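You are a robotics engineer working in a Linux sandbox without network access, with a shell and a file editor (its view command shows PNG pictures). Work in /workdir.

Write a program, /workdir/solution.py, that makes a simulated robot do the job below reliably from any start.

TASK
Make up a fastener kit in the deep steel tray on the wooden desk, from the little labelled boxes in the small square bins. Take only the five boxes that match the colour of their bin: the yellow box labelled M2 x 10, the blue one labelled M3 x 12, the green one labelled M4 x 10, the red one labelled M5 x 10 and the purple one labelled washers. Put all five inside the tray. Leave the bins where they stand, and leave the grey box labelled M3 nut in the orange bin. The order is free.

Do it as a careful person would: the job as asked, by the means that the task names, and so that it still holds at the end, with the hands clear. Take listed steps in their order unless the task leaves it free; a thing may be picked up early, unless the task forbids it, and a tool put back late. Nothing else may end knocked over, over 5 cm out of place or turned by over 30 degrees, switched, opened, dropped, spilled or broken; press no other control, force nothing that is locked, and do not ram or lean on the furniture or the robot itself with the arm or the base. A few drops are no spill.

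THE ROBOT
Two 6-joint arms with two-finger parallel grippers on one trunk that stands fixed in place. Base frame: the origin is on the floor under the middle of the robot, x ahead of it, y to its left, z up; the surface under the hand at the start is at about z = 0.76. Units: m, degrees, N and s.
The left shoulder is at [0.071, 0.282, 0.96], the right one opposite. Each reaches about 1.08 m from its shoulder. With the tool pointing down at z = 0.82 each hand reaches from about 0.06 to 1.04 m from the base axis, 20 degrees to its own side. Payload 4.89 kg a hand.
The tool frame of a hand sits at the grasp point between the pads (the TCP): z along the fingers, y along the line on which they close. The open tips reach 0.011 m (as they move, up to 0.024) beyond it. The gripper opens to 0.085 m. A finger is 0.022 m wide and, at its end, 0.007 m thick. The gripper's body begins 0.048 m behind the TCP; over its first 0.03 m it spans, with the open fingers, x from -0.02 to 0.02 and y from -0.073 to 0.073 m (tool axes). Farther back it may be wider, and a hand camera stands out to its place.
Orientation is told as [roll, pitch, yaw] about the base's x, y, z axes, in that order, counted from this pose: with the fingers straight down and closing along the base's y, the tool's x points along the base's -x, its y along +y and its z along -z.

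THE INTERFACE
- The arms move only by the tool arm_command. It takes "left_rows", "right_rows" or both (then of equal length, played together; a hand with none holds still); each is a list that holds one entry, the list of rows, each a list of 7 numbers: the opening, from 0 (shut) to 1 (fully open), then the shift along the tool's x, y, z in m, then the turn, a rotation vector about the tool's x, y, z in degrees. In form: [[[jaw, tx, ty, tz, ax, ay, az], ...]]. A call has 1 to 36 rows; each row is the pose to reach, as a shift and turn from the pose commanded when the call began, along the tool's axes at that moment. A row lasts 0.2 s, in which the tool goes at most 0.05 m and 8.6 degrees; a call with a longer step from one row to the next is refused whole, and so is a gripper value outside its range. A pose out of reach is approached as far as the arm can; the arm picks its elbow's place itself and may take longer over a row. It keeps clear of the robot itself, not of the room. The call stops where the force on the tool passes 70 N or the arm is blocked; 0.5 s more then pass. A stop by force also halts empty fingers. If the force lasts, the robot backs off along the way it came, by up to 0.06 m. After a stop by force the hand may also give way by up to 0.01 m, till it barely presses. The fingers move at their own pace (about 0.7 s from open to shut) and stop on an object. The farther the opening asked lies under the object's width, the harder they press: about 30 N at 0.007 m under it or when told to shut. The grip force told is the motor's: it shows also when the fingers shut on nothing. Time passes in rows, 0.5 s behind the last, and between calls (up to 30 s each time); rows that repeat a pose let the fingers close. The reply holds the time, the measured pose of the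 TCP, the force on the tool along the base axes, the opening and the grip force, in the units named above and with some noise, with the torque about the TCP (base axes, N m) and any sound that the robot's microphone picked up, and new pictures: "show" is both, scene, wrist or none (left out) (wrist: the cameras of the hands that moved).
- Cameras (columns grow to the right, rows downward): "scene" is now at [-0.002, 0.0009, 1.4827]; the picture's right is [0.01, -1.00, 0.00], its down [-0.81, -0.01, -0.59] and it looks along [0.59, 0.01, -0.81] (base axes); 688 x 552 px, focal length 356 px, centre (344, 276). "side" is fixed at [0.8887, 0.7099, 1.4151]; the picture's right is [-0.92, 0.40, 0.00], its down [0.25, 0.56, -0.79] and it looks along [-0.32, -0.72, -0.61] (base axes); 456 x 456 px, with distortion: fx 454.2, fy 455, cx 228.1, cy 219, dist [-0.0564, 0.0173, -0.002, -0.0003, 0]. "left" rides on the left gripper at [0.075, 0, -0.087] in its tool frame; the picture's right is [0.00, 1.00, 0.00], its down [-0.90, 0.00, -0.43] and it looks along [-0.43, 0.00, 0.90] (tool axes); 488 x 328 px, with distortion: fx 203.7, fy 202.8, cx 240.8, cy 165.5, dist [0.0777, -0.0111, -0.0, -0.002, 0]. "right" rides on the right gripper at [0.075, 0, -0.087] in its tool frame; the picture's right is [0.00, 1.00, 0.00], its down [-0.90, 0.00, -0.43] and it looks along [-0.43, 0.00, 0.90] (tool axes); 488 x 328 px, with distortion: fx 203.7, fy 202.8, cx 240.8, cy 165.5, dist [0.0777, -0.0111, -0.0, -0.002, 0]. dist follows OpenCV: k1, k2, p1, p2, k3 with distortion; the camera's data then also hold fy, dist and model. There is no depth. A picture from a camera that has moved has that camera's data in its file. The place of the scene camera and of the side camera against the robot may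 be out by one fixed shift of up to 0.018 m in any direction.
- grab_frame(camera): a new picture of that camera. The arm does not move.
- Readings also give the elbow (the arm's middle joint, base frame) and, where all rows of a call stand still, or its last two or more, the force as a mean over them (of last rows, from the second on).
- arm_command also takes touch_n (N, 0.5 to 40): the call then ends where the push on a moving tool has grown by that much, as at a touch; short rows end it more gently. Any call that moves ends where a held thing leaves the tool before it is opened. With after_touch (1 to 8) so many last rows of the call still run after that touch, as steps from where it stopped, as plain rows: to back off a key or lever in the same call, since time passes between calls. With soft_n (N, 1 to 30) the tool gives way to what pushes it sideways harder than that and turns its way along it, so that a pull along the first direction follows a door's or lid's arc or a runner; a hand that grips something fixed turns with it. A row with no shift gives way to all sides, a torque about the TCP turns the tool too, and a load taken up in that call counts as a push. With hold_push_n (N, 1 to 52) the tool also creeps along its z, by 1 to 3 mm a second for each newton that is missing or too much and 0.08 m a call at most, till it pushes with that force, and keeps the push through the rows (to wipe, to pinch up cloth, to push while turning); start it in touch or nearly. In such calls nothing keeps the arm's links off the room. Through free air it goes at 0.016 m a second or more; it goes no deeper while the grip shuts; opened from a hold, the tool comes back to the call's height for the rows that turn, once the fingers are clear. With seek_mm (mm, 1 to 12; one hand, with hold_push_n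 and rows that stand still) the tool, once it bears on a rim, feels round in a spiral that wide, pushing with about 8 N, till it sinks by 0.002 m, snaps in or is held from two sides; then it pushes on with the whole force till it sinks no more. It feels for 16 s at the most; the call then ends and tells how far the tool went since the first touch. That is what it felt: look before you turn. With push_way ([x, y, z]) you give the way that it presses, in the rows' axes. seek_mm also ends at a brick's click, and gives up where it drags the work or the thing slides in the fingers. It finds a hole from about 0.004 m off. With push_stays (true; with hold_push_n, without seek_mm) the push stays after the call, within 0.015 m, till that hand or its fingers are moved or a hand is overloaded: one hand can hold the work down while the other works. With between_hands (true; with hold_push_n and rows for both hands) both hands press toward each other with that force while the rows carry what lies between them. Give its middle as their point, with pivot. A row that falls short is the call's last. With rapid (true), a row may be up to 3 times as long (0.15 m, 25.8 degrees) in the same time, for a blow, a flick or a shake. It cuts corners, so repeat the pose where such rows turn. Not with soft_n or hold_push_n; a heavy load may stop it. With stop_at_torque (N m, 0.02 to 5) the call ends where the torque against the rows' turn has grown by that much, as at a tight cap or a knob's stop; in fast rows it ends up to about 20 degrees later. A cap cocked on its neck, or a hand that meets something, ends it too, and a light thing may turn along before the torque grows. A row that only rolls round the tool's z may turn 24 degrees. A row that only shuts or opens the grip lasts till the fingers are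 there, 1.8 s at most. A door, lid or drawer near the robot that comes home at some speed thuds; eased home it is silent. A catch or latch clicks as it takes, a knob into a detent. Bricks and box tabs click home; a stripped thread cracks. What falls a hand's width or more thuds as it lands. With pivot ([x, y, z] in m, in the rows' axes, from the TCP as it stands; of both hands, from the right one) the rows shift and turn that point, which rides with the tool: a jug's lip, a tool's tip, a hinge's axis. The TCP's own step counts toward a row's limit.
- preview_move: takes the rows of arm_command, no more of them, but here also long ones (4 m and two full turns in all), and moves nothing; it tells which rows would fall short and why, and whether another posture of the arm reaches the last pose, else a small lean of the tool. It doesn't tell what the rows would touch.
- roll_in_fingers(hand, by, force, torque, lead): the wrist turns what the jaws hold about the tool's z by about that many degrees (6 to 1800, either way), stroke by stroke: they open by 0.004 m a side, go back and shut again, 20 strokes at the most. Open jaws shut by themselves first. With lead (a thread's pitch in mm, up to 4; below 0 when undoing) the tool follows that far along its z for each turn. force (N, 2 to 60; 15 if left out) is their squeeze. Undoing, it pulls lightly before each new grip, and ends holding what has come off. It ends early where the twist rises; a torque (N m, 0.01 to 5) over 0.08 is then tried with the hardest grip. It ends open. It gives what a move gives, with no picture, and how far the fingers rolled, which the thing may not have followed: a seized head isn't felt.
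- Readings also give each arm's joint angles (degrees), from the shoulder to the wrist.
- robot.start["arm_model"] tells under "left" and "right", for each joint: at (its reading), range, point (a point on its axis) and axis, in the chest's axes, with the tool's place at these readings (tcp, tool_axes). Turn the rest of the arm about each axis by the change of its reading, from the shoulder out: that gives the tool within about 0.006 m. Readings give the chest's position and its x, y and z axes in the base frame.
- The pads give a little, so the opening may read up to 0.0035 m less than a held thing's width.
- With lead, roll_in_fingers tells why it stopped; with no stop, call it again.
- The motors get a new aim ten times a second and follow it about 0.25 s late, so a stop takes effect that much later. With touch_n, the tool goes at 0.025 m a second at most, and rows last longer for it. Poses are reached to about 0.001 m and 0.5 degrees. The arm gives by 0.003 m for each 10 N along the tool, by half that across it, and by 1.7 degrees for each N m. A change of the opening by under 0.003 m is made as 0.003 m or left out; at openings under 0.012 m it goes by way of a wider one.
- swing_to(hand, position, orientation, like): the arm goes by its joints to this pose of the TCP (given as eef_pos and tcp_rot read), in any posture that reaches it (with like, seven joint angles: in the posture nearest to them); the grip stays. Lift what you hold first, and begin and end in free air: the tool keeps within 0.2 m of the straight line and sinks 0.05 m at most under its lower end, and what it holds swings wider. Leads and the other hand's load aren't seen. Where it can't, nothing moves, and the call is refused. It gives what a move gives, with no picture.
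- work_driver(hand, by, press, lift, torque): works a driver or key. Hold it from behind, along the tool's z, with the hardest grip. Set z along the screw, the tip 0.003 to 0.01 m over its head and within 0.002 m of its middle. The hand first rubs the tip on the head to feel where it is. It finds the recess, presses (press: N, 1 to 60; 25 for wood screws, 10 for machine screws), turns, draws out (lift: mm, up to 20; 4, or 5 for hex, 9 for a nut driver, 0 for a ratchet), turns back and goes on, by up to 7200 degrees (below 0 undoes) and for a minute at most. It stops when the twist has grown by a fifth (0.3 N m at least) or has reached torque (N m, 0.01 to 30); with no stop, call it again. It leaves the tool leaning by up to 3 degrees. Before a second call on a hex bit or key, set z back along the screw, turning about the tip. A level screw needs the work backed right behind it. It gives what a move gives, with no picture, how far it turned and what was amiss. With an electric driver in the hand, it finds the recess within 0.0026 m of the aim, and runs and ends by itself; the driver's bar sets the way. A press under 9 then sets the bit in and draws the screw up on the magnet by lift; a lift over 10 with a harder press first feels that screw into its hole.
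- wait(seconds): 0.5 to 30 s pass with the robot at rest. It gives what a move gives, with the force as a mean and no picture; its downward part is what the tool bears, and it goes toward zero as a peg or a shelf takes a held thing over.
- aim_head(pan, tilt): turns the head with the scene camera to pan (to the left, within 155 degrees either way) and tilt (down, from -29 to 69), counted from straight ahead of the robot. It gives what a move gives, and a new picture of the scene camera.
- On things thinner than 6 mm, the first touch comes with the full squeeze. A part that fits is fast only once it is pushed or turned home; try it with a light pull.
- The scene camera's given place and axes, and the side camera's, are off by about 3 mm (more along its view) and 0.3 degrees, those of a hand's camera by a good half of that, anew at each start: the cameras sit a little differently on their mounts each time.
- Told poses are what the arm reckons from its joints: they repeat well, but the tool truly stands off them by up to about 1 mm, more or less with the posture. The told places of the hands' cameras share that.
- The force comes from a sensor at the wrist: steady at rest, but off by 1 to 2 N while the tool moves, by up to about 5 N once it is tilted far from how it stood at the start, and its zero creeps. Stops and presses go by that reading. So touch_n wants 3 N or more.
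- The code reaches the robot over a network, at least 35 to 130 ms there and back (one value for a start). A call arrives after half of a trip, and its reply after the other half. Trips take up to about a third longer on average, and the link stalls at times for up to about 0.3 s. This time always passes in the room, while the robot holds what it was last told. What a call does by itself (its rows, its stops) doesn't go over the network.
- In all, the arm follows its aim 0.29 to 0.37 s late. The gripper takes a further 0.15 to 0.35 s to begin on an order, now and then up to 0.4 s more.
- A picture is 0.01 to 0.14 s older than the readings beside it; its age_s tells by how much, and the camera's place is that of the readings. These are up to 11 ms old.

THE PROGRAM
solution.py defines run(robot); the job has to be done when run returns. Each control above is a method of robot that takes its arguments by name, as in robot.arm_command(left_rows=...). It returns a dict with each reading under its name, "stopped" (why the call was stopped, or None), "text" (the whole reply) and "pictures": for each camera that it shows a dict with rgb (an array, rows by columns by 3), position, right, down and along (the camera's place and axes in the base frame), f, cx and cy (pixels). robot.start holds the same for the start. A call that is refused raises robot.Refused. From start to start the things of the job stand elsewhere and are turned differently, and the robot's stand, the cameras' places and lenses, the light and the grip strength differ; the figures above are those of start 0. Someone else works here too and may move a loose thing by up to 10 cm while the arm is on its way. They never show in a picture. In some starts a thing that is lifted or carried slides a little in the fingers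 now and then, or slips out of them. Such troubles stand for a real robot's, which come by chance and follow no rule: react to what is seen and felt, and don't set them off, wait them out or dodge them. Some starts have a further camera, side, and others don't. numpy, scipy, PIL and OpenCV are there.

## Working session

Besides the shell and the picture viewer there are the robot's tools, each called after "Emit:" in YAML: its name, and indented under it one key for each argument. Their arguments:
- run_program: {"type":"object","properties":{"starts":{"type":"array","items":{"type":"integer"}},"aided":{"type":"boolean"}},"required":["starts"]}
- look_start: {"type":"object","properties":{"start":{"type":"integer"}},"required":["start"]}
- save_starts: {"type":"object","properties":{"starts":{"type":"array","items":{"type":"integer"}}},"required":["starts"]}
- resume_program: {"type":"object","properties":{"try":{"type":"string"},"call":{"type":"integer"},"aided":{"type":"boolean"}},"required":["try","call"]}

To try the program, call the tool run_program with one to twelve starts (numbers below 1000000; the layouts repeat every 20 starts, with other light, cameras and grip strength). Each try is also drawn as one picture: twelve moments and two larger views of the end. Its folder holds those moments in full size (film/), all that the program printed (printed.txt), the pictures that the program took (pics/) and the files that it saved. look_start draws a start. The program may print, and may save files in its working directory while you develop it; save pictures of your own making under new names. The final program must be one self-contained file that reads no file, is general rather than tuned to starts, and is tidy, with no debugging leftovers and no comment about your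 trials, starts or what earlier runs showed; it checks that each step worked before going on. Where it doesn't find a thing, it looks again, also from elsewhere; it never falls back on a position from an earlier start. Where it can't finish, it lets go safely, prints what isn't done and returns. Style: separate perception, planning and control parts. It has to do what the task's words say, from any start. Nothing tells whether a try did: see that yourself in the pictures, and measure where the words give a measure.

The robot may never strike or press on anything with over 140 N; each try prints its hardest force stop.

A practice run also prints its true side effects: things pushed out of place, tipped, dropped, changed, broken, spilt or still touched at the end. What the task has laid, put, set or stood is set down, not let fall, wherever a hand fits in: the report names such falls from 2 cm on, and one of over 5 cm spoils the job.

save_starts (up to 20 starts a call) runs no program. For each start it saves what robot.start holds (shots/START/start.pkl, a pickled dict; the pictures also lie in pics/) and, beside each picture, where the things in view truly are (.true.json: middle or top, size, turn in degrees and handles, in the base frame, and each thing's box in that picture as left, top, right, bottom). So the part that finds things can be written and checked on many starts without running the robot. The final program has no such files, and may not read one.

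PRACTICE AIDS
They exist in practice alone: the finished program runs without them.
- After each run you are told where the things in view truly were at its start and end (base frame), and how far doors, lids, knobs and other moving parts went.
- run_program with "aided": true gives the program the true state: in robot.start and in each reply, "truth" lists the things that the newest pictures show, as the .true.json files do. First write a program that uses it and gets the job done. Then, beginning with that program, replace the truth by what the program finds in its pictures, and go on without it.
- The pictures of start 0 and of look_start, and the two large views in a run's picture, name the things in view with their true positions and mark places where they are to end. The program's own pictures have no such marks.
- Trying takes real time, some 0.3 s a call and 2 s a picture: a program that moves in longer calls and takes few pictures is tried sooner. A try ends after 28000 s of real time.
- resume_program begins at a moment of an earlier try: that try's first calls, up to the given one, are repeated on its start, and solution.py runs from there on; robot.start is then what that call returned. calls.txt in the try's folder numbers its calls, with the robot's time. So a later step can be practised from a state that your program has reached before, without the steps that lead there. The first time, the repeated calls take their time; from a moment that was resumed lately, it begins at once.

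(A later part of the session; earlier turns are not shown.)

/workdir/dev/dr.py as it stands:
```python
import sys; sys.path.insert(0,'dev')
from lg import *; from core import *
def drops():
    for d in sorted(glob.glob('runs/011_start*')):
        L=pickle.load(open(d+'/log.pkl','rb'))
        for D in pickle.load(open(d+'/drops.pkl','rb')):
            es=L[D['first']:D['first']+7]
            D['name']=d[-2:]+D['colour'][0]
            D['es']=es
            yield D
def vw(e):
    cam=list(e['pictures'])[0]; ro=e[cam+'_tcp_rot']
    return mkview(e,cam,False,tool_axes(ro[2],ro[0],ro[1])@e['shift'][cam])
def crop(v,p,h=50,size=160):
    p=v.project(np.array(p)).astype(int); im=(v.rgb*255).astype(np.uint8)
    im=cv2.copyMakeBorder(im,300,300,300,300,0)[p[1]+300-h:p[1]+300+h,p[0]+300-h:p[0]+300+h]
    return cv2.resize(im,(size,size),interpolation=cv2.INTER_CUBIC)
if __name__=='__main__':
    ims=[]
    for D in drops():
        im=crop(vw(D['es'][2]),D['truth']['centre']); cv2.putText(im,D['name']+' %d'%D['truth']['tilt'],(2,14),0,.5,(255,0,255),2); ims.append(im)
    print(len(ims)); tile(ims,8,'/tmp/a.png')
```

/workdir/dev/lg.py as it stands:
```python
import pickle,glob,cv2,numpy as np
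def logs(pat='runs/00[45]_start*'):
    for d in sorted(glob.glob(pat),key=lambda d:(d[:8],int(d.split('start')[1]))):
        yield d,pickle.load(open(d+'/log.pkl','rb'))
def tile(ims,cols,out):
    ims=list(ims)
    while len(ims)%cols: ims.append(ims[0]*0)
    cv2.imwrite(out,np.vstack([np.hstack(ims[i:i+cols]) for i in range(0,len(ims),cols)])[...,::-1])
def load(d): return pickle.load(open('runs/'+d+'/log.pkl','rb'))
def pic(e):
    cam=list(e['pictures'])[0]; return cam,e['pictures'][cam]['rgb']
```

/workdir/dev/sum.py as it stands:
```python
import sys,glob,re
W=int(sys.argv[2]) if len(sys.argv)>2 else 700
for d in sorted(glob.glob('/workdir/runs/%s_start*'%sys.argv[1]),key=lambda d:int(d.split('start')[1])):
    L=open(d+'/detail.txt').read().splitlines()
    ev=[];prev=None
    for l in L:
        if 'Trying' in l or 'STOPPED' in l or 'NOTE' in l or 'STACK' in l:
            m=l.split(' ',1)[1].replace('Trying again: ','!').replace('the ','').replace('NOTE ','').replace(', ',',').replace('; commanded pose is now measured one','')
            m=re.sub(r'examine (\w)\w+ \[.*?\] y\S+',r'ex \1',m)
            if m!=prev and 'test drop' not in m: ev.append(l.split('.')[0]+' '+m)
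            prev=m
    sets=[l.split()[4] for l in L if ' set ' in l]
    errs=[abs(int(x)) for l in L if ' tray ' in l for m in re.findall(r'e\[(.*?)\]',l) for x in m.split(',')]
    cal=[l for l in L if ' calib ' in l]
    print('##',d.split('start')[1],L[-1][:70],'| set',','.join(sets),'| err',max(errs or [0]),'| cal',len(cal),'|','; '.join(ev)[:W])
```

Emit:
run_program:
  starts: [66,67,68,69,70,71,72,73]
  aided: true

```text
start 66: the program ran to its end; ended at 359 s after 229 calls; force stops 0; side effects: none; picture: runs/013_start66/film.png
truly, at the start (base frame, m): screw box middle [0.68, 0.29, 0.776], turned -90.0 degrees; ultrasonic tank middle [0.743, 0.103, 0.795], turned -24.0 degrees; screw box middle [0.82, 0.29, 0.776], turned -90.0 degrees; screw box middle [0.68, -0.09, 0.776], turned -90.0 degrees; screw box middle [0.68, -0.23, 0.776], turned -90.0 degrees; washer box middle [0.8, -0.16, 0.776], turned -90.0 degrees; nut box middle [0.67, 0.43, 0.776], turned -90.0 degrees; printed bin middle [0.68, 0.29, 0.78], turned -90.0 degrees; printed bin middle [0.68, -0.23, 0.78], turned -90.0 degrees; printed bin middle [0.67, 0.43, 0.78], turned -90.0 degrees; printed bin middle [0.68, -0.09, 0.78], turned -90.0 degrees; printed bin middle [0.8, -0.16, 0.78], turned -90.0 degrees; printed bin middle [0.82, 0.29, 0.78], turned -90.0 degrees; gooseneck holder middle [0.843, 0.439, 0.801], turned -90.0 degrees; driver board middle [0.905, -0.26, 0.764], turned -82.0 degrees; solder reel middle [0.912, -0.16, 0.796], turned -90.0 degrees
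truly, at the end (base frame, m): screw box middle [0.807, 0.104, 0.776], turned -113.0 degrees; ultrasonic tank middle [0.743, 0.103, 0.795], turned -24.0 degrees; screw box middle [0.699, 0.152, 0.776], turned -113.0 degrees; screw box middle [0.786, 0.053, 0.776], turned -114.0 degrees; screw box middle [0.742, 0.102, 0.776], turned 66.0 degrees; washer box middle [0.677, 0.101, 0.776], turned -114.0 degrees; nut box middle [0.67, 0.43, 0.776], turned -90.0 degrees; printed bin middle [0.67, 0.43, 0.78], turned -90.0 degrees; printed bin middle [0.68, 0.29, 0.78], turned -90.0 degrees; printed bin middle [0.68, -0.236, 0.78], turned -94.0 degrees; gooseneck holder middle [0.843, 0.439, 0.801], turned -90.0 degrees; printed bin middle [0.82, 0.29, 0.78], turned -90.0 degrees; needle-nose pliers middle [0.806, 0.548, 0.765], turned -140.0 degrees; soldering iron middle [0.941, 0.513, 0.869], turned -6.0 degrees; flux brush middle [0.865, -0.46, 0.769], turned -90.0 degrees; lithium cell middle [0.898, -0.381, 0.769], turned -85.0 degrees
truly, parts that move: soldering station heat dial turns from 0 (shut) to 180 (open) degrees: 0 at the start, 0 to 0 on the way, 0 at the end; soldering station power switch turns from -12 (shut) to 12 (open) degrees: -12 at the start, -12 to -12 on the way, -12 at the end
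359.4 All five boxes are in the tray.

start 67: the program ran to its end; ended at 749 s after 245 calls; force stops 0; side effects: screws on the floor; picture: runs/013_start67/film.png
truly, at the start (base frame, m): screw box middle [0.68, 0.29, 0.776], turned -90.0 degrees; ultrasonic tank middle [0.767, 0.123, 0.795], turned 80.0 degrees; screw box middle [0.82, 0.29, 0.776], turned -90.0 degrees; screw box middle [0.68, -0.09, 0.776], turned -90.0 degrees; screw box middle [0.68, -0.23, 0.776], turned -90.0 degrees; washer box middle [0.8, -0.16, 0.776], turned -90.0 degrees; nut box middle [0.67, 0.43, 0.776], turned -90.0 degrees; printed bin middle [0.68, -0.23, 0.78], turned -90.0 degrees; printed bin middle [0.68, -0.09, 0.78], turned -90.0 degrees; printed bin middle [0.8, -0.16, 0.78], turned -90.0 degrees; printed bin middle [0.68, 0.29, 0.78], turned -90.0 degrees; printed bin middle [0.67, 0.43, 0.78], turned -90.0 degrees; driver board middle [0.905, -0.26, 0.764], turned -82.0 degrees; solder reel middle [0.912, -0.16, 0.796], turned -90.0 degrees; lithium cell middle [0.898, -0.381, 0.769], turned -85.0 degrees; flux brush middle [0.865, -0.46, 0.769], turned -90.0 degrees
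truly, at the end (base frame, m): screw box middle [0.9, 0.024, 0.012], turned -48.0 degrees; ultrasonic tank middle [0.768, 0.122, 0.795], turned 80.0 degrees; screw box middle [0.806, 0.174, 0.776], turned 169.0 degrees; screw box middle [0.784, 0.058, 0.776], turned -11.0 degrees; screw box middle [0.728, 0.069, 0.776], turned -10.0 degrees; washer box middle [0.748, 0.132, 0.776], turned -11.0 degrees; nut box middle [0.67, 0.43, 0.776], turned -90.0 degrees; printed bin middle [0.67, 0.43, 0.78], turned -90.0 degrees; printed bin middle [0.673, 0.33, 0.78], turned -108.0 degrees; printed bin middle [0.68, -0.23, 0.78], turned -90.0 degrees; gooseneck holder middle [0.843, 0.439, 0.801], turned -90.0 degrees; printed bin middle [0.82, 0.29, 0.78], turned -90.0 degrees; needle-nose pliers middle [0.806, 0.548, 0.765], turned -140.0 degrees; soldering iron middle [0.941, 0.513, 0.869], turned -6.0 degrees; flux brush middle [0.865, -0.46, 0.769], turned -90.0 degrees; lithium cell middle [0.898, -0.381, 0.769], turned -85.0 degrees
truly, parts that move: soldering station heat dial turns from 0 (shut) to 180 (open) degrees: 0 at the start, 0 to 0 on the way, 0 at the end; soldering station power switch turns from -12 (shut) to 12 (open) degrees: -12 at the start, -12 to -12 on the way, -12 at the end; test cradle clamp turns from 0 (shut) to 105 (open) degrees: 105 at the start, 105 to 105 on the way, 105 at the end
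748.7 Not done: the yellow box was not seen in the tray.

start 68: the program ran to its end; ended at 401 s after 217 calls; force stops 0; side effects: none; picture: runs/013_start68/film.png
truly, at the start (base frame, m): screw box middle [0.68, 0.19, 0.776], turned -90.0 degrees; ultrasonic tank middle [0.787, 0.035, 0.795], turned -175.0 degrees; screw box middle [0.82, 0.19, 0.776], turned -90.0 degrees; screw box middle [0.68, -0.19, 0.776], turned -90.0 degrees; screw box middle [0.68, -0.33, 0.776], turned -90.0 degrees; washer box middle [0.8, -0.26, 0.776], turned -90.0 degrees; nut box middle [0.67, 0.33, 0.776], turned -90.0 degrees; printed bin middle [0.68, -0.33, 0.78], turned -90.0 degrees; printed bin middle [0.68, -0.19, 0.78], turned -90.0 degrees; printed bin middle [0.8, -0.26, 0.78], turned -90.0 degrees; printed bin middle [0.68, 0.19, 0.78], turned -90.0 degrees; printed bin middle [0.67, 0.33, 0.78], turned -90.0 degrees; solder reel middle [0.912, -0.26, 0.796], turned -90.0 degrees; soldering station power switch middle [0.96, -0.204, 0.819], turned to -12.0 degrees (shut -12.0, open 12.0); driver board middle [0.905, -0.36, 0.764], turned -82.0 degrees; printed bin middle [0.82, 0.19, 0.78], turned -90.0 degrees
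truly, at the end (base frame, m): screw box middle [0.845, 0.066, 0.776], turned -86.0 degrees; ultrasonic tank middle [0.787, 0.033, 0.795], turned -176.0 degrees; screw box middle [0.786, 0.05, 0.776], turned 94.0 degrees; screw box middle [0.846, 0.011, 0.776], turned -82.0 degrees; screw box middle [0.73, 0.001, 0.776], turned -86.0 degrees; washer box middle [0.725, 0.057, 0.776], turned -85.0 degrees; nut box middle [0.67, 0.33, 0.776], turned -90.0 degrees; printed bin middle [0.67, 0.33, 0.78], turned -90.0 degrees; printed bin middle [0.681, -0.331, 0.78], turned -89.0 degrees; printed bin middle [0.68, -0.19, 0.78], turned -90.0 degrees; printed bin middle [0.68, 0.19, 0.78], turned -90.0 degrees; needle-nose pliers middle [0.806, 0.448, 0.765], turned -140.0 degrees; gooseneck holder middle [0.843, 0.339, 0.801], turned -90.0 degrees; printed bin middle [0.8, -0.26, 0.78], turned -90.0 degrees; soldering iron middle [0.941, 0.413, 0.869], turned -6.0 degrees; printed bin middle [0.818, 0.231, 0.78], turned -93.0 degrees
truly, parts that move: soldering station power switch turns from -12 (shut) to 12 (open) degrees: -12 at the start, -12 to -12 on the way, -12 at the end; soldering station heat dial turns from 0 (shut) to 180 (open) degrees: 0 at the start, 0 to 0 on the way, 0 at the end; cordless drill trigger slides from 0 (shut) to 8 (open) mm: -0 at the start, -0 to -0 on the way, -0 at the end
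400.9 All five boxes are in the tray.

start 69: the program ran to its end; ended at 374 s after 227 calls; force stops 0; side effects: none; picture: runs/013_start69/film.png
truly, at the start (base frame, m): screw box middle [0.68, 0.19, 0.776], turned -90.0 degrees; ultrasonic tank middle [0.77, -0.003, 0.795], turned 121.0 degrees; screw box middle [0.82, 0.19, 0.776], turned -90.0 degrees; screw box middle [0.68, -0.19, 0.776], turned -90.0 degrees; screw box middle [0.68, -0.33, 0.776], turned -90.0 degrees; washer box middle [0.8, -0.26, 0.776], turned -90.0 degrees; nut box middle [0.67, 0.33, 0.776], turned -90.0 degrees; printed bin middle [0.68, 0.19, 0.78], turned -90.0 degrees; printed bin middle [0.68, -0.19, 0.78], turned -90.0 degrees; printed bin middle [0.67, 0.33, 0.78], turned -90.0 degrees; printed bin middle [0.68, -0.33, 0.78], turned -90.0 degrees; printed bin middle [0.82, 0.19, 0.78], turned -90.0 degrees; printed bin middle [0.8, -0.26, 0.78], turned -90.0 degrees
truly, at the end (base frame, m): screw box middle [0.821, -0.04, 0.776], turned -145.0 degrees; ultrasonic tank middle [0.77, -0.003, 0.795], turned 121.0 degrees; screw box middle [0.763, 0.061, 0.776], turned -149.0 degrees; screw box middle [0.715, 0.034, 0.776], turned 31.0 degrees; screw box middle [0.77, -0.003, 0.776], turned 31.0 degrees; washer box middle [0.775, -0.068, 0.776], turned 31.0 degrees; nut box middle [0.67, 0.33, 0.776], turned -90.0 degrees; printed bin middle [0.67, 0.33, 0.78], turned -90.0 degrees; printed bin middle [0.68, -0.33, 0.78], turned -90.0 degrees; printed bin middle [0.673, -0.188, 0.78], turned -89.0 degrees; printed bin middle [0.68, 0.19, 0.78], turned -90.0 degrees; needle-nose pliers middle [0.806, 0.448, 0.765], turned -140.0 degrees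; gooseneck holder middle [0.843, 0.339, 0.801], turned -90.0 degrees; printed bin middle [0.8, -0.26, 0.78], turned -90.0 degrees; soldering iron middle [0.941, 0.413, 0.869], turned -6.0 degrees; usb stick middle [0.884, 0.399, 0.764], turned 110.0 degrees
truly, parts that move: soldering station heat dial turns from 0 (shut) to 180 (open) degrees: 0 at the start, 0 to 0 on the way, 0 at the end; soldering station power switch turns from -12 (shut) to 12 (open) degrees: -12 at the start, -12 to -12 on the way, -12 at the end
374.0 All five boxes are in the tray.

start 70: the program ran to its end; ended at 508 s after 287 calls; force stops 0; side effects: none; picture: runs/013_start70/film.png
truly, at the start (base frame, m): screw box middle [0.68, 0.24, 0.776], turned -90.0 degrees; ultrasonic tank middle [0.697, 0.063, 0.795], turned -53.0 degrees; screw box middle [0.82, 0.24, 0.776], turned -90.0 degrees; screw box middle [0.68, -0.14, 0.776], turned -90.0 degrees; screw box middle [0.68, -0.28, 0.776], turned -90.0 degrees; washer box middle [0.8, -0.21, 0.776], turned -90.0 degrees; nut box middle [0.67, 0.38, 0.776], turned -90.0 degrees; printed bin middle [0.68, -0.28, 0.78], turned -90.0 degrees; printed bin middle [0.68, 0.24, 0.78], turned -90.0 degrees; printed bin middle [0.68, -0.14, 0.78], turned -90.0 degrees; printed bin middle [0.67, 0.38, 0.78], turned -90.0 degrees; printed bin middle [0.8, -0.21, 0.78], turned -90.0 degrees; printed bin middle [0.82, 0.24, 0.78], turned -90.0 degrees; driver board middle [0.905, -0.31, 0.764], turned -82.0 degrees
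truly, at the end (base frame, m): screw box middle [0.754, 0.032, 0.776], turned -143.0 degrees; ultrasonic tank middle [0.697, 0.063, 0.795], turned -53.0 degrees; screw box middle [0.683, 0.127, 0.776], turned -143.0 degrees; screw box middle [0.628, 0.082, 0.79], turned 37.0 degrees; screw box middle [0.709, -0.001, 0.776], turned 36.0 degrees; washer box middle [0.708, 0.072, 0.776], turned 37.0 degrees; nut box middle [0.67, 0.38, 0.776], turned -90.0 degrees; printed bin middle [0.67, 0.38, 0.78], turned -90.0 degrees; printed bin middle [0.678, -0.281, 0.78], turned -92.0 degrees; printed bin middle [0.68, 0.24, 0.78], turned -90.0 degrees; gooseneck holder middle [0.843, 0.389, 0.801], turned -90.0 degrees; needle-nose pliers middle [0.806, 0.498, 0.765], turned -140.0 degrees; soldering iron middle [0.941, 0.463, 0.869], turned -6.0 degrees; printed bin middle [0.68, -0.14, 0.78], turned -90.0 degrees; printed bin middle [0.82, 0.24, 0.78], turned -90.0 degrees; printed bin middle [0.8, -0.21, 0.78], turned -90.0 degrees
truly, parts that move: soldering station heat dial turns from 0 (shut) to 180 (open) degrees: 0 at the start, 0 to 0 on the way, 0 at the end; soldering station power switch turns from -12 (shut) to 12 (open) degrees: -12 at the start, -12 to -12 on the way, -12 at the end
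507.8 All five boxes are in the tray.

start 71: the program ran to its end; ended at 309 s after 195 calls; force stops 0; side effects: none; picture: runs/013_start71/film.png
truly, at the start (base frame, m): screw box middle [0.68, 0.19, 0.776], turned -90.0 degrees; ultrasonic tank middle [0.738, -0.029, 0.795], turned -176.0 degrees; screw box middle [0.82, 0.19, 0.776], turned -90.0 degrees; screw box middle [0.68, -0.19, 0.776], turned -90.0 degrees; screw box middle [0.68, -0.33, 0.776], turned -90.0 degrees; washer box middle [0.8, -0.26, 0.776], turned -90.0 degrees; nut box middle [0.67, 0.33, 0.776], turned -90.0 degrees; printed bin middle [0.67, 0.33, 0.78], turned -90.0 degrees; printed bin middle [0.68, 0.19, 0.78], turned -90.0 degrees; printed bin middle [0.82, 0.19, 0.78], turned -90.0 degrees; gooseneck holder middle [0.843, 0.339, 0.801], turned -90.0 degrees; soldering iron middle [0.941, 0.413, 0.869], turned -6.0 degrees; printed bin middle [0.68, -0.33, 0.78], turned -90.0 degrees; printed bin middle [0.68, -0.19, 0.78], turned -90.0 degrees; needle-nose pliers middle [0.806, 0.448, 0.765], turned -140.0 degrees; screwdriver middle [1.017, 0.456, 1.055], turned -90.0 degrees
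truly, at the end (base frame, m): screw box middle [0.797, -0.053, 0.776], turned -86.0 degrees; ultrasonic tank middle [0.738, -0.029, 0.795], turned -176.0 degrees; screw box middle [0.795, 0.003, 0.776], turned -86.0 degrees; screw box middle [0.678, -0.061, 0.776], turned -86.0 degrees; screw box middle [0.676, -0.004, 0.776], turned -86.0 degrees; washer box middle [0.737, -0.045, 0.776], turned -87.0 degrees; nut box middle [0.67, 0.33, 0.776], turned -90.0 degrees; printed bin middle [0.67, 0.33, 0.78], turned -90.0 degrees; printed bin middle [0.68, -0.33, 0.78], turned -90.0 degrees; printed bin middle [0.68, -0.19, 0.78], turned -90.0 degrees; printed bin middle [0.68, 0.19, 0.78], turned -90.0 degrees; needle-nose pliers middle [0.806, 0.448, 0.765], turned -140.0 degrees; gooseneck holder middle [0.843, 0.339, 0.801], turned -90.0 degrees; printed bin middle [0.801, -0.261, 0.78], turned -90.0 degrees; soldering iron middle [0.941, 0.413, 0.869], turned -6.0 degrees; usb stick middle [0.884, 0.399, 0.764], turned 110.0 degrees
truly, parts that move: soldering station heat dial turns from 0 (shut) to 180 (open) degrees: 0 at the start, 0 to 0 on the way, 0 at the end; soldering station power switch turns from -12 (shut) to 12 (open) degrees: -12 at the start, -12 to -12 on the way, -12 at the end
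309.4 All five boxes are in the tray.

start 72: the program ran to its end; ended at 1180 s after 421 calls; force stops 0; side effects: screws was dropped, not set down; screw box was let fall 10 cm into its place; picture: runs/013_start72/film.png
truly, at the start (base frame, m): screw box middle [0.68, 0.19, 0.776], turned -90.0 degrees; ultrasonic tank middle [0.741, 0.024, 0.795], turned 132.0 degrees; screw box middle [0.82, 0.19, 0.776], turned -90.0 degrees; screw box middle [0.68, -0.19, 0.776], turned -90.0 degrees; screw box middle [0.68, -0.33, 0.776], turned -90.0 degrees; washer box middle [0.8, -0.26, 0.776], turned -90.0 degrees; nut box middle [0.67, 0.33, 0.776], turned -90.0 degrees; printed bin middle [0.68, 0.19, 0.78], turned -90.0 degrees; printed bin middle [0.67, 0.33, 0.78], turned -90.0 degrees; printed bin middle [0.68, -0.33, 0.78], turned -90.0 degrees; printed bin middle [0.82, 0.19, 0.78], turned -90.0 degrees; printed bin middle [0.68, -0.19, 0.78], turned -90.0 degrees; gooseneck holder middle [0.843, 0.339, 0.801], turned -90.0 degrees; soldering iron middle [0.941, 0.413, 0.869], turned -6.0 degrees; printed bin middle [0.8, -0.26, 0.78], turned -90.0 degrees
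truly, at the end (base frame, m): screw box middle [0.776, 0.028, 0.776], turned -135.0 degrees; ultrasonic tank middle [0.713, 0.052, 0.795], turned 135.0 degrees; screw box middle [0.715, 0.082, 0.8], turned 45.0 degrees; screw box middle [0.736, -0.012, 0.776], turned 45.0 degrees; screw box middle [0.687, 0.114, 0.776], turned -135.0 degrees; washer box middle [0.716, 0.091, 0.776], turned 45.0 degrees; nut box middle [0.67, 0.33, 0.776], turned -90.0 degrees; printed bin middle [0.67, 0.33, 0.78], turned -90.0 degrees; printed bin middle [0.68, -0.33, 0.78], turned -90.0 degrees; printed bin middle [0.679, 0.196, 0.78], turned -88.0 degrees; printed bin middle [0.68, -0.19, 0.78], turned -90.0 degrees; needle-nose pliers middle [0.806, 0.448, 0.765], turned -140.0 degrees; gooseneck holder middle [0.843, 0.339, 0.801], turned -90.0 degrees; printed bin middle [0.8, -0.26, 0.78], turned -90.0 degrees; soldering iron middle [0.941, 0.413, 0.869], turned -6.0 degrees; usb stick middle [0.884, 0.399, 0.764], turned 110.0 degrees
truly, parts that move: soldering station heat dial turns from 0 (shut) to 180 (open) degrees: 0 at the start, 0 to 0 on the way, 0 at the end; soldering station power switch turns from -12 (shut) to 12 (open) degrees: -12 at the start, -12 to -12 on the way, -12 at the end; cordless drill trigger slides from 0 (shut) to 8 (open) mm: -0 at the start, -0 to -0 on the way, -0 at the end; test cradle clamp turns from 0 (shut) to 105 (open) degrees: 105 at the start, 105 to 105 on the way, 105 at the end
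1180.4 All five boxes are in the tray.

start 73: the program ran to its end; ended at 296 s after 187 calls; force stops 0; side effects: none; picture: runs/013_start73/film.png
truly, at the start (base frame, m): screw box middle [0.68, 0.24, 0.776], turned -90.0 degrees; ultrasonic tank middle [0.754, 0.067, 0.795], turned 73.0 degrees; screw box middle [0.82, 0.24, 0.776], turned -90.0 degrees; screw box middle [0.68, -0.14, 0.776], turned -90.0 degrees; screw box middle [0.68, -0.28, 0.776], turned -90.0 degrees; washer box middle [0.8, -0.21, 0.776], turned -90.0 degrees; nut box middle [0.67, 0.38, 0.776], turned -90.0 degrees; printed bin middle [0.68, 0.24, 0.78], turned -90.0 degrees; printed bin middle [0.68, -0.28, 0.78], turned -90.0 degrees; printed bin middle [0.68, -0.14, 0.78], turned -90.0 degrees; printed bin middle [0.67, 0.38, 0.78], turned -90.0 degrees; printed bin middle [0.82, 0.24, 0.78], turned -90.0 degrees; printed bin middle [0.8, -0.21, 0.78], turned -90.0 degrees
truly, at the end (base frame, m): screw box middle [0.798, 0.121, 0.776], turned 162.0 degrees; ultrasonic tank middle [0.755, 0.069, 0.795], turned 73.0 degrees; screw box middle [0.763, 0.005, 0.776], turned 163.0 degrees; screw box middle [0.709, 0.019, 0.776], turned -17.0 degrees; screw box middle [0.737, 0.106, 0.776], turned -29.0 degrees; washer box middle [0.783, 0.061, 0.776], turned -17.0 degrees; nut box middle [0.67, 0.38, 0.776], turned -90.0 degrees; printed bin middle [0.67, 0.38, 0.78], turned -90.0 degrees; printed bin middle [0.68, -0.28, 0.78], turned -90.0 degrees; printed bin middle [0.68, 0.24, 0.78], turned -90.0 degrees; gooseneck holder middle [0.843, 0.389, 0.801], turned -90.0 degrees; needle-nose pliers middle [0.806, 0.498, 0.765], turned -140.0 degrees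; soldering iron middle [0.941, 0.463, 0.869], turned -6.0 degrees; printed bin middle [0.68, -0.14, 0.78], turned -90.0 degrees; printed bin middle [0.82, 0.24, 0.78], turned -90.0 degrees; printed bin middle [0.8, -0.21, 0.78], turned -90.0 degrees
truly, parts that move: soldering station heat dial turns from 0 (shut) to 180 (open) degrees: 0 at the start, 0 to 0 on the way, 0 at the end; soldering station power switch turns from -12 (shut) to 12 (open) degrees: -12 at the start, -12 to -12 on the way, -12 at the end
295.9 All five boxes are in the tray.
```

```bash
cd /workdir; python dev/sum.py 013 900; echo; cut -c1-260 runs/013_start72/detail.txt
```

```text
## 66 359.4 All five boxes are in the tray. | set 0.3,0.8,-0.1,0.0,0.3 | err 2 | cal 2 | 70 DROP blue 0.89; 75 ex b h24U f0 t0 s0.78 e[0,0,0]; 192 DROP red 0.13; 196 ex r h24 f-4 t0 s0.81 ; 247 nudge ([6.0,8.0],[0.0,0.0]); 267 ex r h24 f-4 t0 s0.73 e[0,-1,0]T180; 277 ex r h24 f-4 t0 s0.71 e[0,-1,0]T180; 277 nudge ([1.0,-2.0],[0.0,0.0]); 297 ex r h24 f-4 t0 s0.74 e[0,-2,0]T180; 349 ex r h24 f0 t0 s0.76 e[0,0,0]T180
## 67 748.7 Not done: the yellow box was not seen in the tray. | set 3.8,0.5,0.5,5.4 | err 1 | cal 2 | 34 DROP yellow 0.38; 39 examine yellow None; 248 !yellow box was not found.; 283 examine yellow None; 518 !yellow box was not found.; 664 DROP red 0.3; 668 ex r h24U f36 t0 s0.85 e[1,1,0]
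## 68 400.9 All five boxes are in the tray. | set 0.2,6.6,0.7,8.7,0.5 | err 2 | cal 2 | 72 DROP blue 0.42; 77 ex b h24 f-4 t0 s0.45 e[0,2,0]T180; 139 ex b h24 f-4 t0 s0.57 e[0,1,0]T180; 196 !fingertips did not meet green box.; 239 STOPPED stopped in row 3 (right hand): held thing left tool; 239 !a box slipped out of fingers.; 243 ex r h24U f0 t0 s0.88 e[0,0,0]; 252 nudge ([-13.0,3.0],[0.0,0.0]); 358 ex b h24 f-4 t0 s0.58 e[0,1,0]T180; 390 ex b h24 f0 t0 s0.65 e[0,2,0]T180
## 69 374.0 All five boxes are in the tray. | set 0.4,0.4,0.4,4.6,0.7 | err 2 | cal 2 | 49 !fingertips did not meet yellow box.; 84 DROP blue 0.96; 88 ex b h24U f0 t0 s0.78 e[0,1,0]; 160 STOPPED stopped in row 3 (right hand): held thing left tool; 160 !a box slipped out of fingers.; 164 ex g h24U f0 t0 s0.89 e[0,1,0]; 231 DROP red 0.45; 236 examine red None; 268 ex r h24 f-4 t0 s0.83 e[0,1,0]T180; 327 ex r h24 f-4 t0 s0.83 e[0,0,0]T180; 362 ex r h24 f0 t0 s0.67 e[0,1,0]T180
## 70 507.8 All five boxes are in the tray. | set 5.1,5.4,1.4,3.1,3.1 | err 7 | cal 2 | 75 DROP blue 1.1; 80 ex b h24U f0 t0 s0.81 e[0,-1,0]; 161 DROP green 0.69; 173 ex g h52 f0 t0 s0.72 e[1,-1,0]T87; 189 ex g h52 f0 t0 s0.69 e[0,1,0]T87; 189 nudge ([-24.0,33.0],[0.0,0.0]); 221 ex g h52 f0 t0 s0.77 e[0,0,0]T87; 232 ex g h52 f0 t0 s0.77 e[2,1,0]T87; 265 ex g h52 f0 t0 s0.74 e[1,0,0]T87; 292 ex g h52 f0 t0 s0.65 e[2,-1,0]T87; 317 ex g h52 f0 t0 s0.57 e[2,1,0]T87; 342 STOPPED stopped in row 3 (right hand): held thing left tool; 342 !a box slipped out of fingers.; 347 ex r h24U f0 t0 s0.85 e[0,2,0]; 354 nudge ([13.0,9.0],[0.0,0.0]); 438 ex g h52 f0 t0 s0.60 e[2,0,0]T87; 463 ex g h52 f0 t0 s0.59 e[1,0,0]T87
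## 71 309.4 All five boxes are in the tray. | set -0.6,-0.4,1.8,5.9,-0.1 | err 1 | cal 2 | 34 DROP yellow 1.04; 44 ex y h24U f0 t0 s0.83 e[0,-1,0]; 257 DROP purple 0.0; 263 ex p h24U f0 t0 s0.83 e[0,0,0]; 271 nudge ([3.0,0.0],[0.0,0.0])
## 72 1180.4 All five boxes are in the tray. | set 0.5,-0.2,-0.1,0.2,0.2 | err 70 | cal 2 | 73 DROP blue 0.49; 79 examine blue None; 127 ex b h24U f-4 t0 s0.73 e[1,-1,0]; 137 !blue box is not where it was.; 143 ex b h24U f-4 t0 s0.73 e[1,-1,0]; 152 !blue box is not where it was.; 158 ex b h24U f-4 t0 s0.73 e[1,-1,0]; 167 !blue box is not where it was.; 173 ex b h24U f-4 t0 s0.73 e[1,-1,0]; 265 DROP red 0.86; 270 examine red None; 319 ex r h24 f0 t0 s0.69 e[0,-1,0]T180; 330 ex r h24 f0 t0 s0.71 e[0,-1,0]T180; 330 nudge ([-13.0,-3.0],[0.0,0.0]); 355 ex r h24 f0 t0 s0.68 e[1,0,0]T180; 366 ex r h24 f0 t0 s0.67 e[0,-1,0]T180; 403 ex r h24 f0 t0 s0.65 e[0,0,0]T180; 426 examine red None; 696 !red box was not found.; 732 examine red None; 833 ex r h24 f54 t0 s0.35 e[-7,-70,54]T180; 975 ex r h52 f38 t2 s0.37 e[-39,236,52]T180; 1138 !blue box is not where it was.; 1144 ex b h24U f-4 t0 s0.71 e[1,0,0]; 1172 set blue True 0.2 STACK
## 73 295.9 All five boxes are in the tray. | set -0.4,0.1,0.1,0.2,0.2 | err 1 | cal 2 | 33 DROP yellow 0.0; 39 ex y h24U f0 t0 s0.76 e[0,-1,0]; 252 DROP purple 0.0; 258 ex p h24U f0 t0 s0.87 e[0,1,0]

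3.5 survey 0.49 [0.45, 0.48, 0.62, 0.62, 0.6]
20.3 calib left [ 0.2 -0.1  4.5]
21.7 measure yellow [680, 189] y90 h24U f0 t0 s0.82 e[0, -1, 0]
21.7 grip (np.float64(0.044), 3.1)
30.2 shut True 0.0376
33.7 tray [0.74  0.022] -48.0 e[-1, -2, 0] s0.76 |
40.4 set yellow True 0.5 
44.3 tray [0.74  0.022] -48.1 e[0, -2, 0] s0.78 | y [0, 0] -0 s0.71 e[0, -1, 0];
56.1 slid yellow
57.5 tray [0.74  0.022] -48.0 e[-1, -2, 0] s0.78 | y [60, 28] 0 s0.84 e[-1, -2, 0];
61.8 measure blue [820, 189] y89 h24U f0 t0 s0.81 e[0, -1, 0]
61.8 grip (np.float64(0.044), 3.4)
69.5 shut True 0.0376
73.8 NOTE DROP blue 0.49
73.8 Trying again: test drop.
79.3 NOTE examine blue None
127.3 NOTE examine blue [849, 101] y20 h24U f-4 t0 s0.73 e[1, -1, 0]
137.6 Trying again: the blue box is not where it was.
143.7 NOTE examine blue [849, 101] y20 h24U f-4 t0 s0.73 e[1, -1, 0]
152.3 Trying again: the blue box is not where it was.
158.6 NOTE examine blue [849, 101] y20 h24U f-4 t0 s0.73 e[1, -1, 0]
167.6 Trying again: the blue box is not where it was.
173.6 NOTE examine blue [849, 101] y20 h24U f-4 t0 s0.73 e[1, -1, 0]
201.4 calib right [-2.3 -1.2  1.8]
202.7 measure green [680, -190] y90 h24U f0 t0 s0.91 e[0, -1, 0]
202.7 grip (np.float64(0.044), 3.4)
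211.0 shut True 0.0376
216.8 tray [0.74  0.022] -47.2 e[0, -1, 0] s0.68 | y [60, 28] -0 s0.69 e[1, -1, 0];
223.6 set green True -0.2 
227.7 tray [0.739 0.023] -47.2 e[-1, 0, 0] s0.73 | y [61, 28] -1 s0.64 e[-1, 0, 0]; g [-7, 1] 0 s0.78 e[0, -1, 0];
242.3 slid green
243.9 tray [0.74  0.022] -47.2 e[0, -1, 0] s0.74 | y [60, 28] 0 s0.66 e[-1, -1, 0]; g [60, -30] -0 s0.82 e[-1, 0, 0];
250.3 measure red [680, -330] y89 h24U f0 t0 s0.83 e[0, -1, 0]
250.3 grip (np.float64(0.044), 3.4)
258.7 shut True 0.0376
265.4 NOTE DROP red 0.86
265.4 Trying again: test drop.
270.8 NOTE examine red None
319.5 NOTE examine red [728, 53] y-74 h24 f0 t0 s0.69 e[0, -1, 0]T180
330.9 NOTE examine red [728, 53] y-73 h24 f0 t0 s0.71 e[0, -1, 0]T180
330.9 measure red [728, 53] y-73 h24 f0 t0 s0.71 e[0, -1, 0]T180
330.9 grip None
330.9 NOTE nudge ([-13.0, -3.0], [0.0, 0.0])
349.2 slid red
351.0 tray [0.74  0.022] -47.4 e[0, -1, 0] s0.80 | y [60, 28] 0 s0.86 e[-1, -2, 0]; g [60, -30] 0 s0.89 e[-2, -2, 0]; r [-38, 0] 64 s0.71ODD e[-1, -1, 0]T180;
355.9 NOTE examine red [716, 51] y-74 h24 f0 t0 s0.68 e[1, 0, 0]T180
366.9 NOTE examine red [715, 50] y-74 h24 f0 t0 s0.67 e[0, -1, 0]T180
366.9 measure red [715, 50] y-74 h24 f0 t0 s0.67 e[0, -1, 0]T180
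366.9 grip (np.float64(0.044), 1.0)
382.7 shut True 0.0365
386.6 tray [0.74  0.022] -47.8 e[0, -1, 0] s0.73 | y [60, 28] 1 s0.87 e[0, -2, 0]; g [60, -30] 1 s0.91 e[-1, -2, 0];
393.6 set red True -0.1 
398.5 tray [0.739 0.022] -47.1 e[-1, -1, 0] s0.80 | y [61, 28] 0 s0.85 e[0, -2, 0]; g [60, -30] -0 s0.91 e[-1, -2, 0]; r [-6, 0] -1 s0.67ODD e[0, -1, 0]T180;
403.5 NOTE examine red [736, 27] y41 h24 f0 t0 s0.65 e[0, 0, 0]T180
420.4 slid red
421.8 tray [0.74  0.022] -47.1 e[0, -1, 0] s0.78 | y [60, 28] 0 s0.85 e[0, -2, 0]; g [60, -30] -0 s0.89 e[-2, -2, 0]; r [-59, 27] -2 s0.65ODD e[1, 1, 0]T180;
426.6 NOTE examine red None
524.3 NOTE examine red None
667.5 NOTE examine red None
696.1 Trying again: the red box was not found.
732.8 NOTE examine red None
833.1 NOTE examine red [711, 13] y40 h24 f54 t0 s0.35 e[-7, -70, 54]T180
975.7 NOTE examine red [679, 319] y0 h52 f38 t2 s0.37 e[-39, 236, 52]T180
1040.4 measure purple [800, -261] y90 h24U f0 t0 s0.78 e[0, -1, 0]
1040.4 grip (np.float64(0.044), 3.3)
1048.2 shut True 0.0376
1054.2 tray [0.74  0.022] -47.2 e[0, -1, 0] s0.68 | y [60, 28] 0 s0.69 e[0, -1, 0]; g [60, -30] -0 s0.82 e[-2, -1, 0]; r [-12, -28] -2 s0.35ODD e[-7, -70, 54]T180;
1061.0 set purple True 0.2 
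1065.0 tray [0.739 0.022] -47.0 e[-1, -1, 0] s0.75 | y [61, 28] -1 s0.69 e[0, -1, 0]; g [59, -30] -1 s0.82 e[-2, 0, 0]; r [-12, -27] -2 s0.35ODD e[-51, -29, 54]; p [2, 29] -0 s0.68 e[0, -1, 0];
1076.6 slid purple
1078.0 tray [0.735 0.029] -46.9 e[0, 0, 0] s0.75 | y [60, 28] 0 s0.67 e[-1, 0, 0]; g [60, -30] -0 s0.82 e[-1, 0, 0]; r [-4, -28] -3 s0.35ODD e[-27, -55, 54]; p [-26, 29] -0 s0.72 e[0, -1, 0];
1089.3 slid purple
1090.7 tray [0.731 0.033] -46.5 e[-1, 0, 0] s0.76 | y [61, 28] -0 s0.69 e[-1, 0, 0]; g [60, -30] 0 s0.81 e[-2, 0, 0]; r [1, -28] -3 s0.35ODD e[-42, 44, 54]; p [-26, 29] -0 s0.72 e[-1, -1, 0];
1102.0 slid purple
1103.3 tray [0.728 0.036] -46.1 e[-1, -1, 0] s0.76 | y [61, 28] -2 s0.69 e[0, 0, 0]; g [60, -30] -0 s0.81 e[-1, 0, 0]; r [5, -29] -3 s0.35ODD e[-39, 40, 54]; p [-26, 30] -0 s0.73 e[0, -1, 0];
1114.7 slid purple
1116.0 tray [0.722 0.044] -45.6 e[0, 0, 0] s0.75 | y [61, 27] -1 s0.70 e[-1, -1, 0]; g [60, -30] -1 s0.80 e[-2, 0, 0]; r [15, -29] -4 s0.35ODD e[-33, 33, 54]; p [-26, 30] 0 s0.72 e[0, 0, 0];
1127.5 slid purple
1128.9 tray [0.713 0.051] -45.1 e[0, -1, 0] s0.74 | y [60, 27] -0 s0.72 e[-1, 0, 0]; g [61, -30] 2 s0.80 e[-1, -1, 0]; r [26, -29] -4 s0.35ODD e[-25, 25, 54]; p [-26, 30] 0 s0.74 e[0, 0, 0];
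1138.5 Trying again: the blue box is not where it was.
1144.6 NOTE examine blue [849, 102] y20 h24U f-4 t0 s0.71 e[1, 0, 0]
1155.1 measure blue [849, 101] y20 h24U f-4 t0 s0.46 e[1, -1, 0]
1155.1 grip (np.float64(0.044), 8.4)
1163.7 shut True 0.0376
1166.9 tray [0.713 0.05 ] -45.0 e[0, -2, 0] s0.73 | y [61, 27] -0 s0.83 e[-1, -2, 0]; g [60, -29] 2 s0.80 e[-1, -1, 0]; r [25, -28] -4 s0.35ODD e[-25, 25, 54]; p [-26, 29] 0 s0.82 e[-1, -2, 0];
1172.9 set blue True 0.2 STACK
1176.9 tray [0.713 0.05 ] -45.4 e[0, -2, 0] s0.80 | y [61, 28] 0 s0.83 e[-1, -2, 0]; b [-20, 23] 0 s0.89 e[0, -1, 0]; g [60, -28] 2 s0.80 e[-1, -1, 0]; r [25, -27] -4 s0.35ODD e[-25, 25, 54]; p [-26, 29] 1 s0.82 e[-1, -2, 0];
1180.4 All five boxes are in the tray.
```

```bash
cd /workdir; python dev/sum.py 012 1100; ls runs/013_start72 runs/013_start72/pics | head -30; grep -c . runs/013_start72/calls.txt; tail -5 runs/013_start72/calls.txt | cut -c1-250
```

```text
## 60 352.6 All five boxes are in the tray. | set 4.2,17.2,-0.1,4.1,0.3 | err 1 | cal 2 | 180 DROP red 0.31; 184 ex r h24 f0 t0 s0.73 e[1,-1,0]T180; 208 DROP purple 0.48; 213 ex p h24U f-4 t0 s0.78 e[0,0,0]; 221 nudge ([18.0,10.0],[0.0,0.0]); 281 ex r h24 f0 t0 s0.71 e[0,-2,0]T180; 322 ex r h24 f0 t0 s0.51 e[0,0,0]T180
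## 61 524.1 All five boxes are in the tray. | set -0.3,0.2,-0.3,0.3,0.2 | err 6 | cal 2 | 34 DROP yellow 0.62; 41 examine yellow None; 83 ex y h38 f0 t0 s0.57 e[1,-1,0]T87; 95 ex y h38 f0 t0 s0.59 e[1,-1,0]T87; 95 nudge ([16.0,0.0],[0.0,0.0]); 118 ex y h38 f0 t0 s0.63 e[1,-1,0]T87; 129 ex y h38 f0 t0 s0.63 e[0,-1,0]T87; 129 nudge ([10.0,4.0],[0.0,0.0]); 151 ex y h38 f0 t0 s0.67 e[1,-1,0]T87; 162 ex y h38 f0 t0 s0.70 e[0,0,0]T87; 196 ex y h38 f0 t0 s0.78 e[2,1,0]T87; 221 ex y h52 f-12 t25 s0.55 e[0,6,-5]T87; 286 ex y h38 f0 t0 s0.51 e[-1,1,0]T87; 483 DROP purple 0.0; 489 ex p h24U f0 t0 s0.84 e[0,0,0]
## 62 290.7 All five boxes are in the tray. | set 5.3,0.0,0.5,0.4,2.8 | err 1 | cal 2 | 69 STOPPED stopped in row 3 (left hand): held thing left tool; 69 !a box slipped out of fingers.; 73 ex b h24U f0 t0 s0.82 e[1,0,0]; 81 nudge ([12.0,2.0],[0.0,0.0]); 160 DROP green 0.0; 165 ex g h24U f0 t0 s0.90 e[0,0,0]; 174 nudge ([-4.0,-2.0],[0.0,0.0])
## 63 477.0 All five boxes are in the tray. | set 0.6,1.0,0.4,0.3,0.8 | err 1 | cal 2 | 31 DROP yellow 0.0; 36 ex y h24U f0 t0 s0.81 e[0,0,0]; 44 nudge ([-7.0,-3.0],[0.0,0.0]); 99 STOPPED stopped in row 3 (left hand): held thing left tool; 99 !a box slipped out of fingers.; 103 ex b h38 f0 t0 s0.82 e[1,1,0]T87; 181 DROP red 0.45; 185 examine red None; 222 ex r h24 f-4 t0 s0.80 ; 276 ex b h38 f0 t0 s0.80 ; 312 ex b h38 f0 t0 s0.71 ; 337 ex b h38 f0 t0 s0.59 ; 359 ex b h38 f0 t0 s0.53 ; 395 ex r h24 f-4 t0 s0.79 ; 395 nudge ([7.0,-21.0],[0.0,0.0]); 415 ex r h24 f-4 t0 s0.83 e[1,-1,0]T180; 426 ex r h24 f-4 t0 s0.82 e[1,-1,0]T180; 466 ex r h24 f0 t0 s0.77 e[0,1,0]T180
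## 64 407.5 All five boxes are in the tray. | set 0.4,-0.8,-0.2,0.2,0.9 | err 3 | cal 2 | 33 DROP yellow 0.0; 39 ex y h24U f0 t0 s0.84 e[0,0,0]; 47 nudge ([13.0,-3.0],[0.0,0.0]); 108 DROP blue 0.18; 112 ex b h24U f0 t0 s0.42 e[-38,14,-14]T87; 156 ex b h52 f0 t0 s0.79 e[0,-1,0]T87; 325 ex b h52 f0 t0 s0.77 e[0,-2,0]T87; 325 nudge ([-3.0,12.0],[0.0,0.0]); 349 ex b h52 f0 t0 s0.78 e[0,-2,0]T87; 361 ex b h52 f0 t0 s0.76 e[0,-2,0]T87; 397 ex b h52 f0 t0 s0.69 e[0,0,0]T87
## 65 329.5 All five boxes are in the tray. | set 7.6,3.2,0.3,4.8,7.8 | err 1 | cal 2 | 36 DROP yellow 0.98; 41 ex y h24U f0 t0 s0.78 e[0,0,0]; 250 DROP purple 0.0; 256 ex p h24U f0 t0 s0.87 e[0,0,0]; 265 nudge ([4.0,0.0],[0.0,0.0]); 287 STOPPED stopped in row 3 (right hand): held thing left tool; 287 !a box slipped out of fingers.; 292 ex p h24U f0 t0 s0.87 e[-1,0,0]
runs/013_start72:
calls.txt
detail.txt
film
film.png
log.pkl
pics
printed.txt
solution.py

runs/013_start72/pics:
000_left.json
000_left.png
000_right.json
000_right.png
000_scene.json
000_scene.png
000_side.json
000_side.png
003_scene.json
003_scene.png
005_left.json
005_left.png
008_left.json
008_left.png
011_left.json
011_left.png
013_left.json
013_left.png
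015_left.json
421
417 1174.3 s arm_command
418 1175.5 s arm_command
419 1176.9 s arm_command
420 1177.0 s grab_frame
421 1180.4 s arm_command
```

```bash
cd /workdir; cat > dev/v10.py <<'E'
import sys; sys.path.insert(0,'dev')
from dr import *
run=sys.argv[1]; ts=[float(x) for x in sys.argv[2].split(',')]
L=load(run); ims=[]
for t in ts:
    i=min(range(len(L)),key=lambda i:abs(L[i]['time_s']-t)); e=L[i]
    im=pic(e)[1].copy(); cv2.putText(im,'%d t%.1f %s'%(i,e['time_s'],e['where'][-3]),(2,14),0,.5,(255,0,255),2); ims.append(cv2.resize(im,(488,328)))
tile(ims,3,'/tmp/a.png')
E
python dev/v10.py 013_start72 134,135.5,137.6,403.5,421.8,423.4,425,426.6,1176.9
```

```text
(no output)
```

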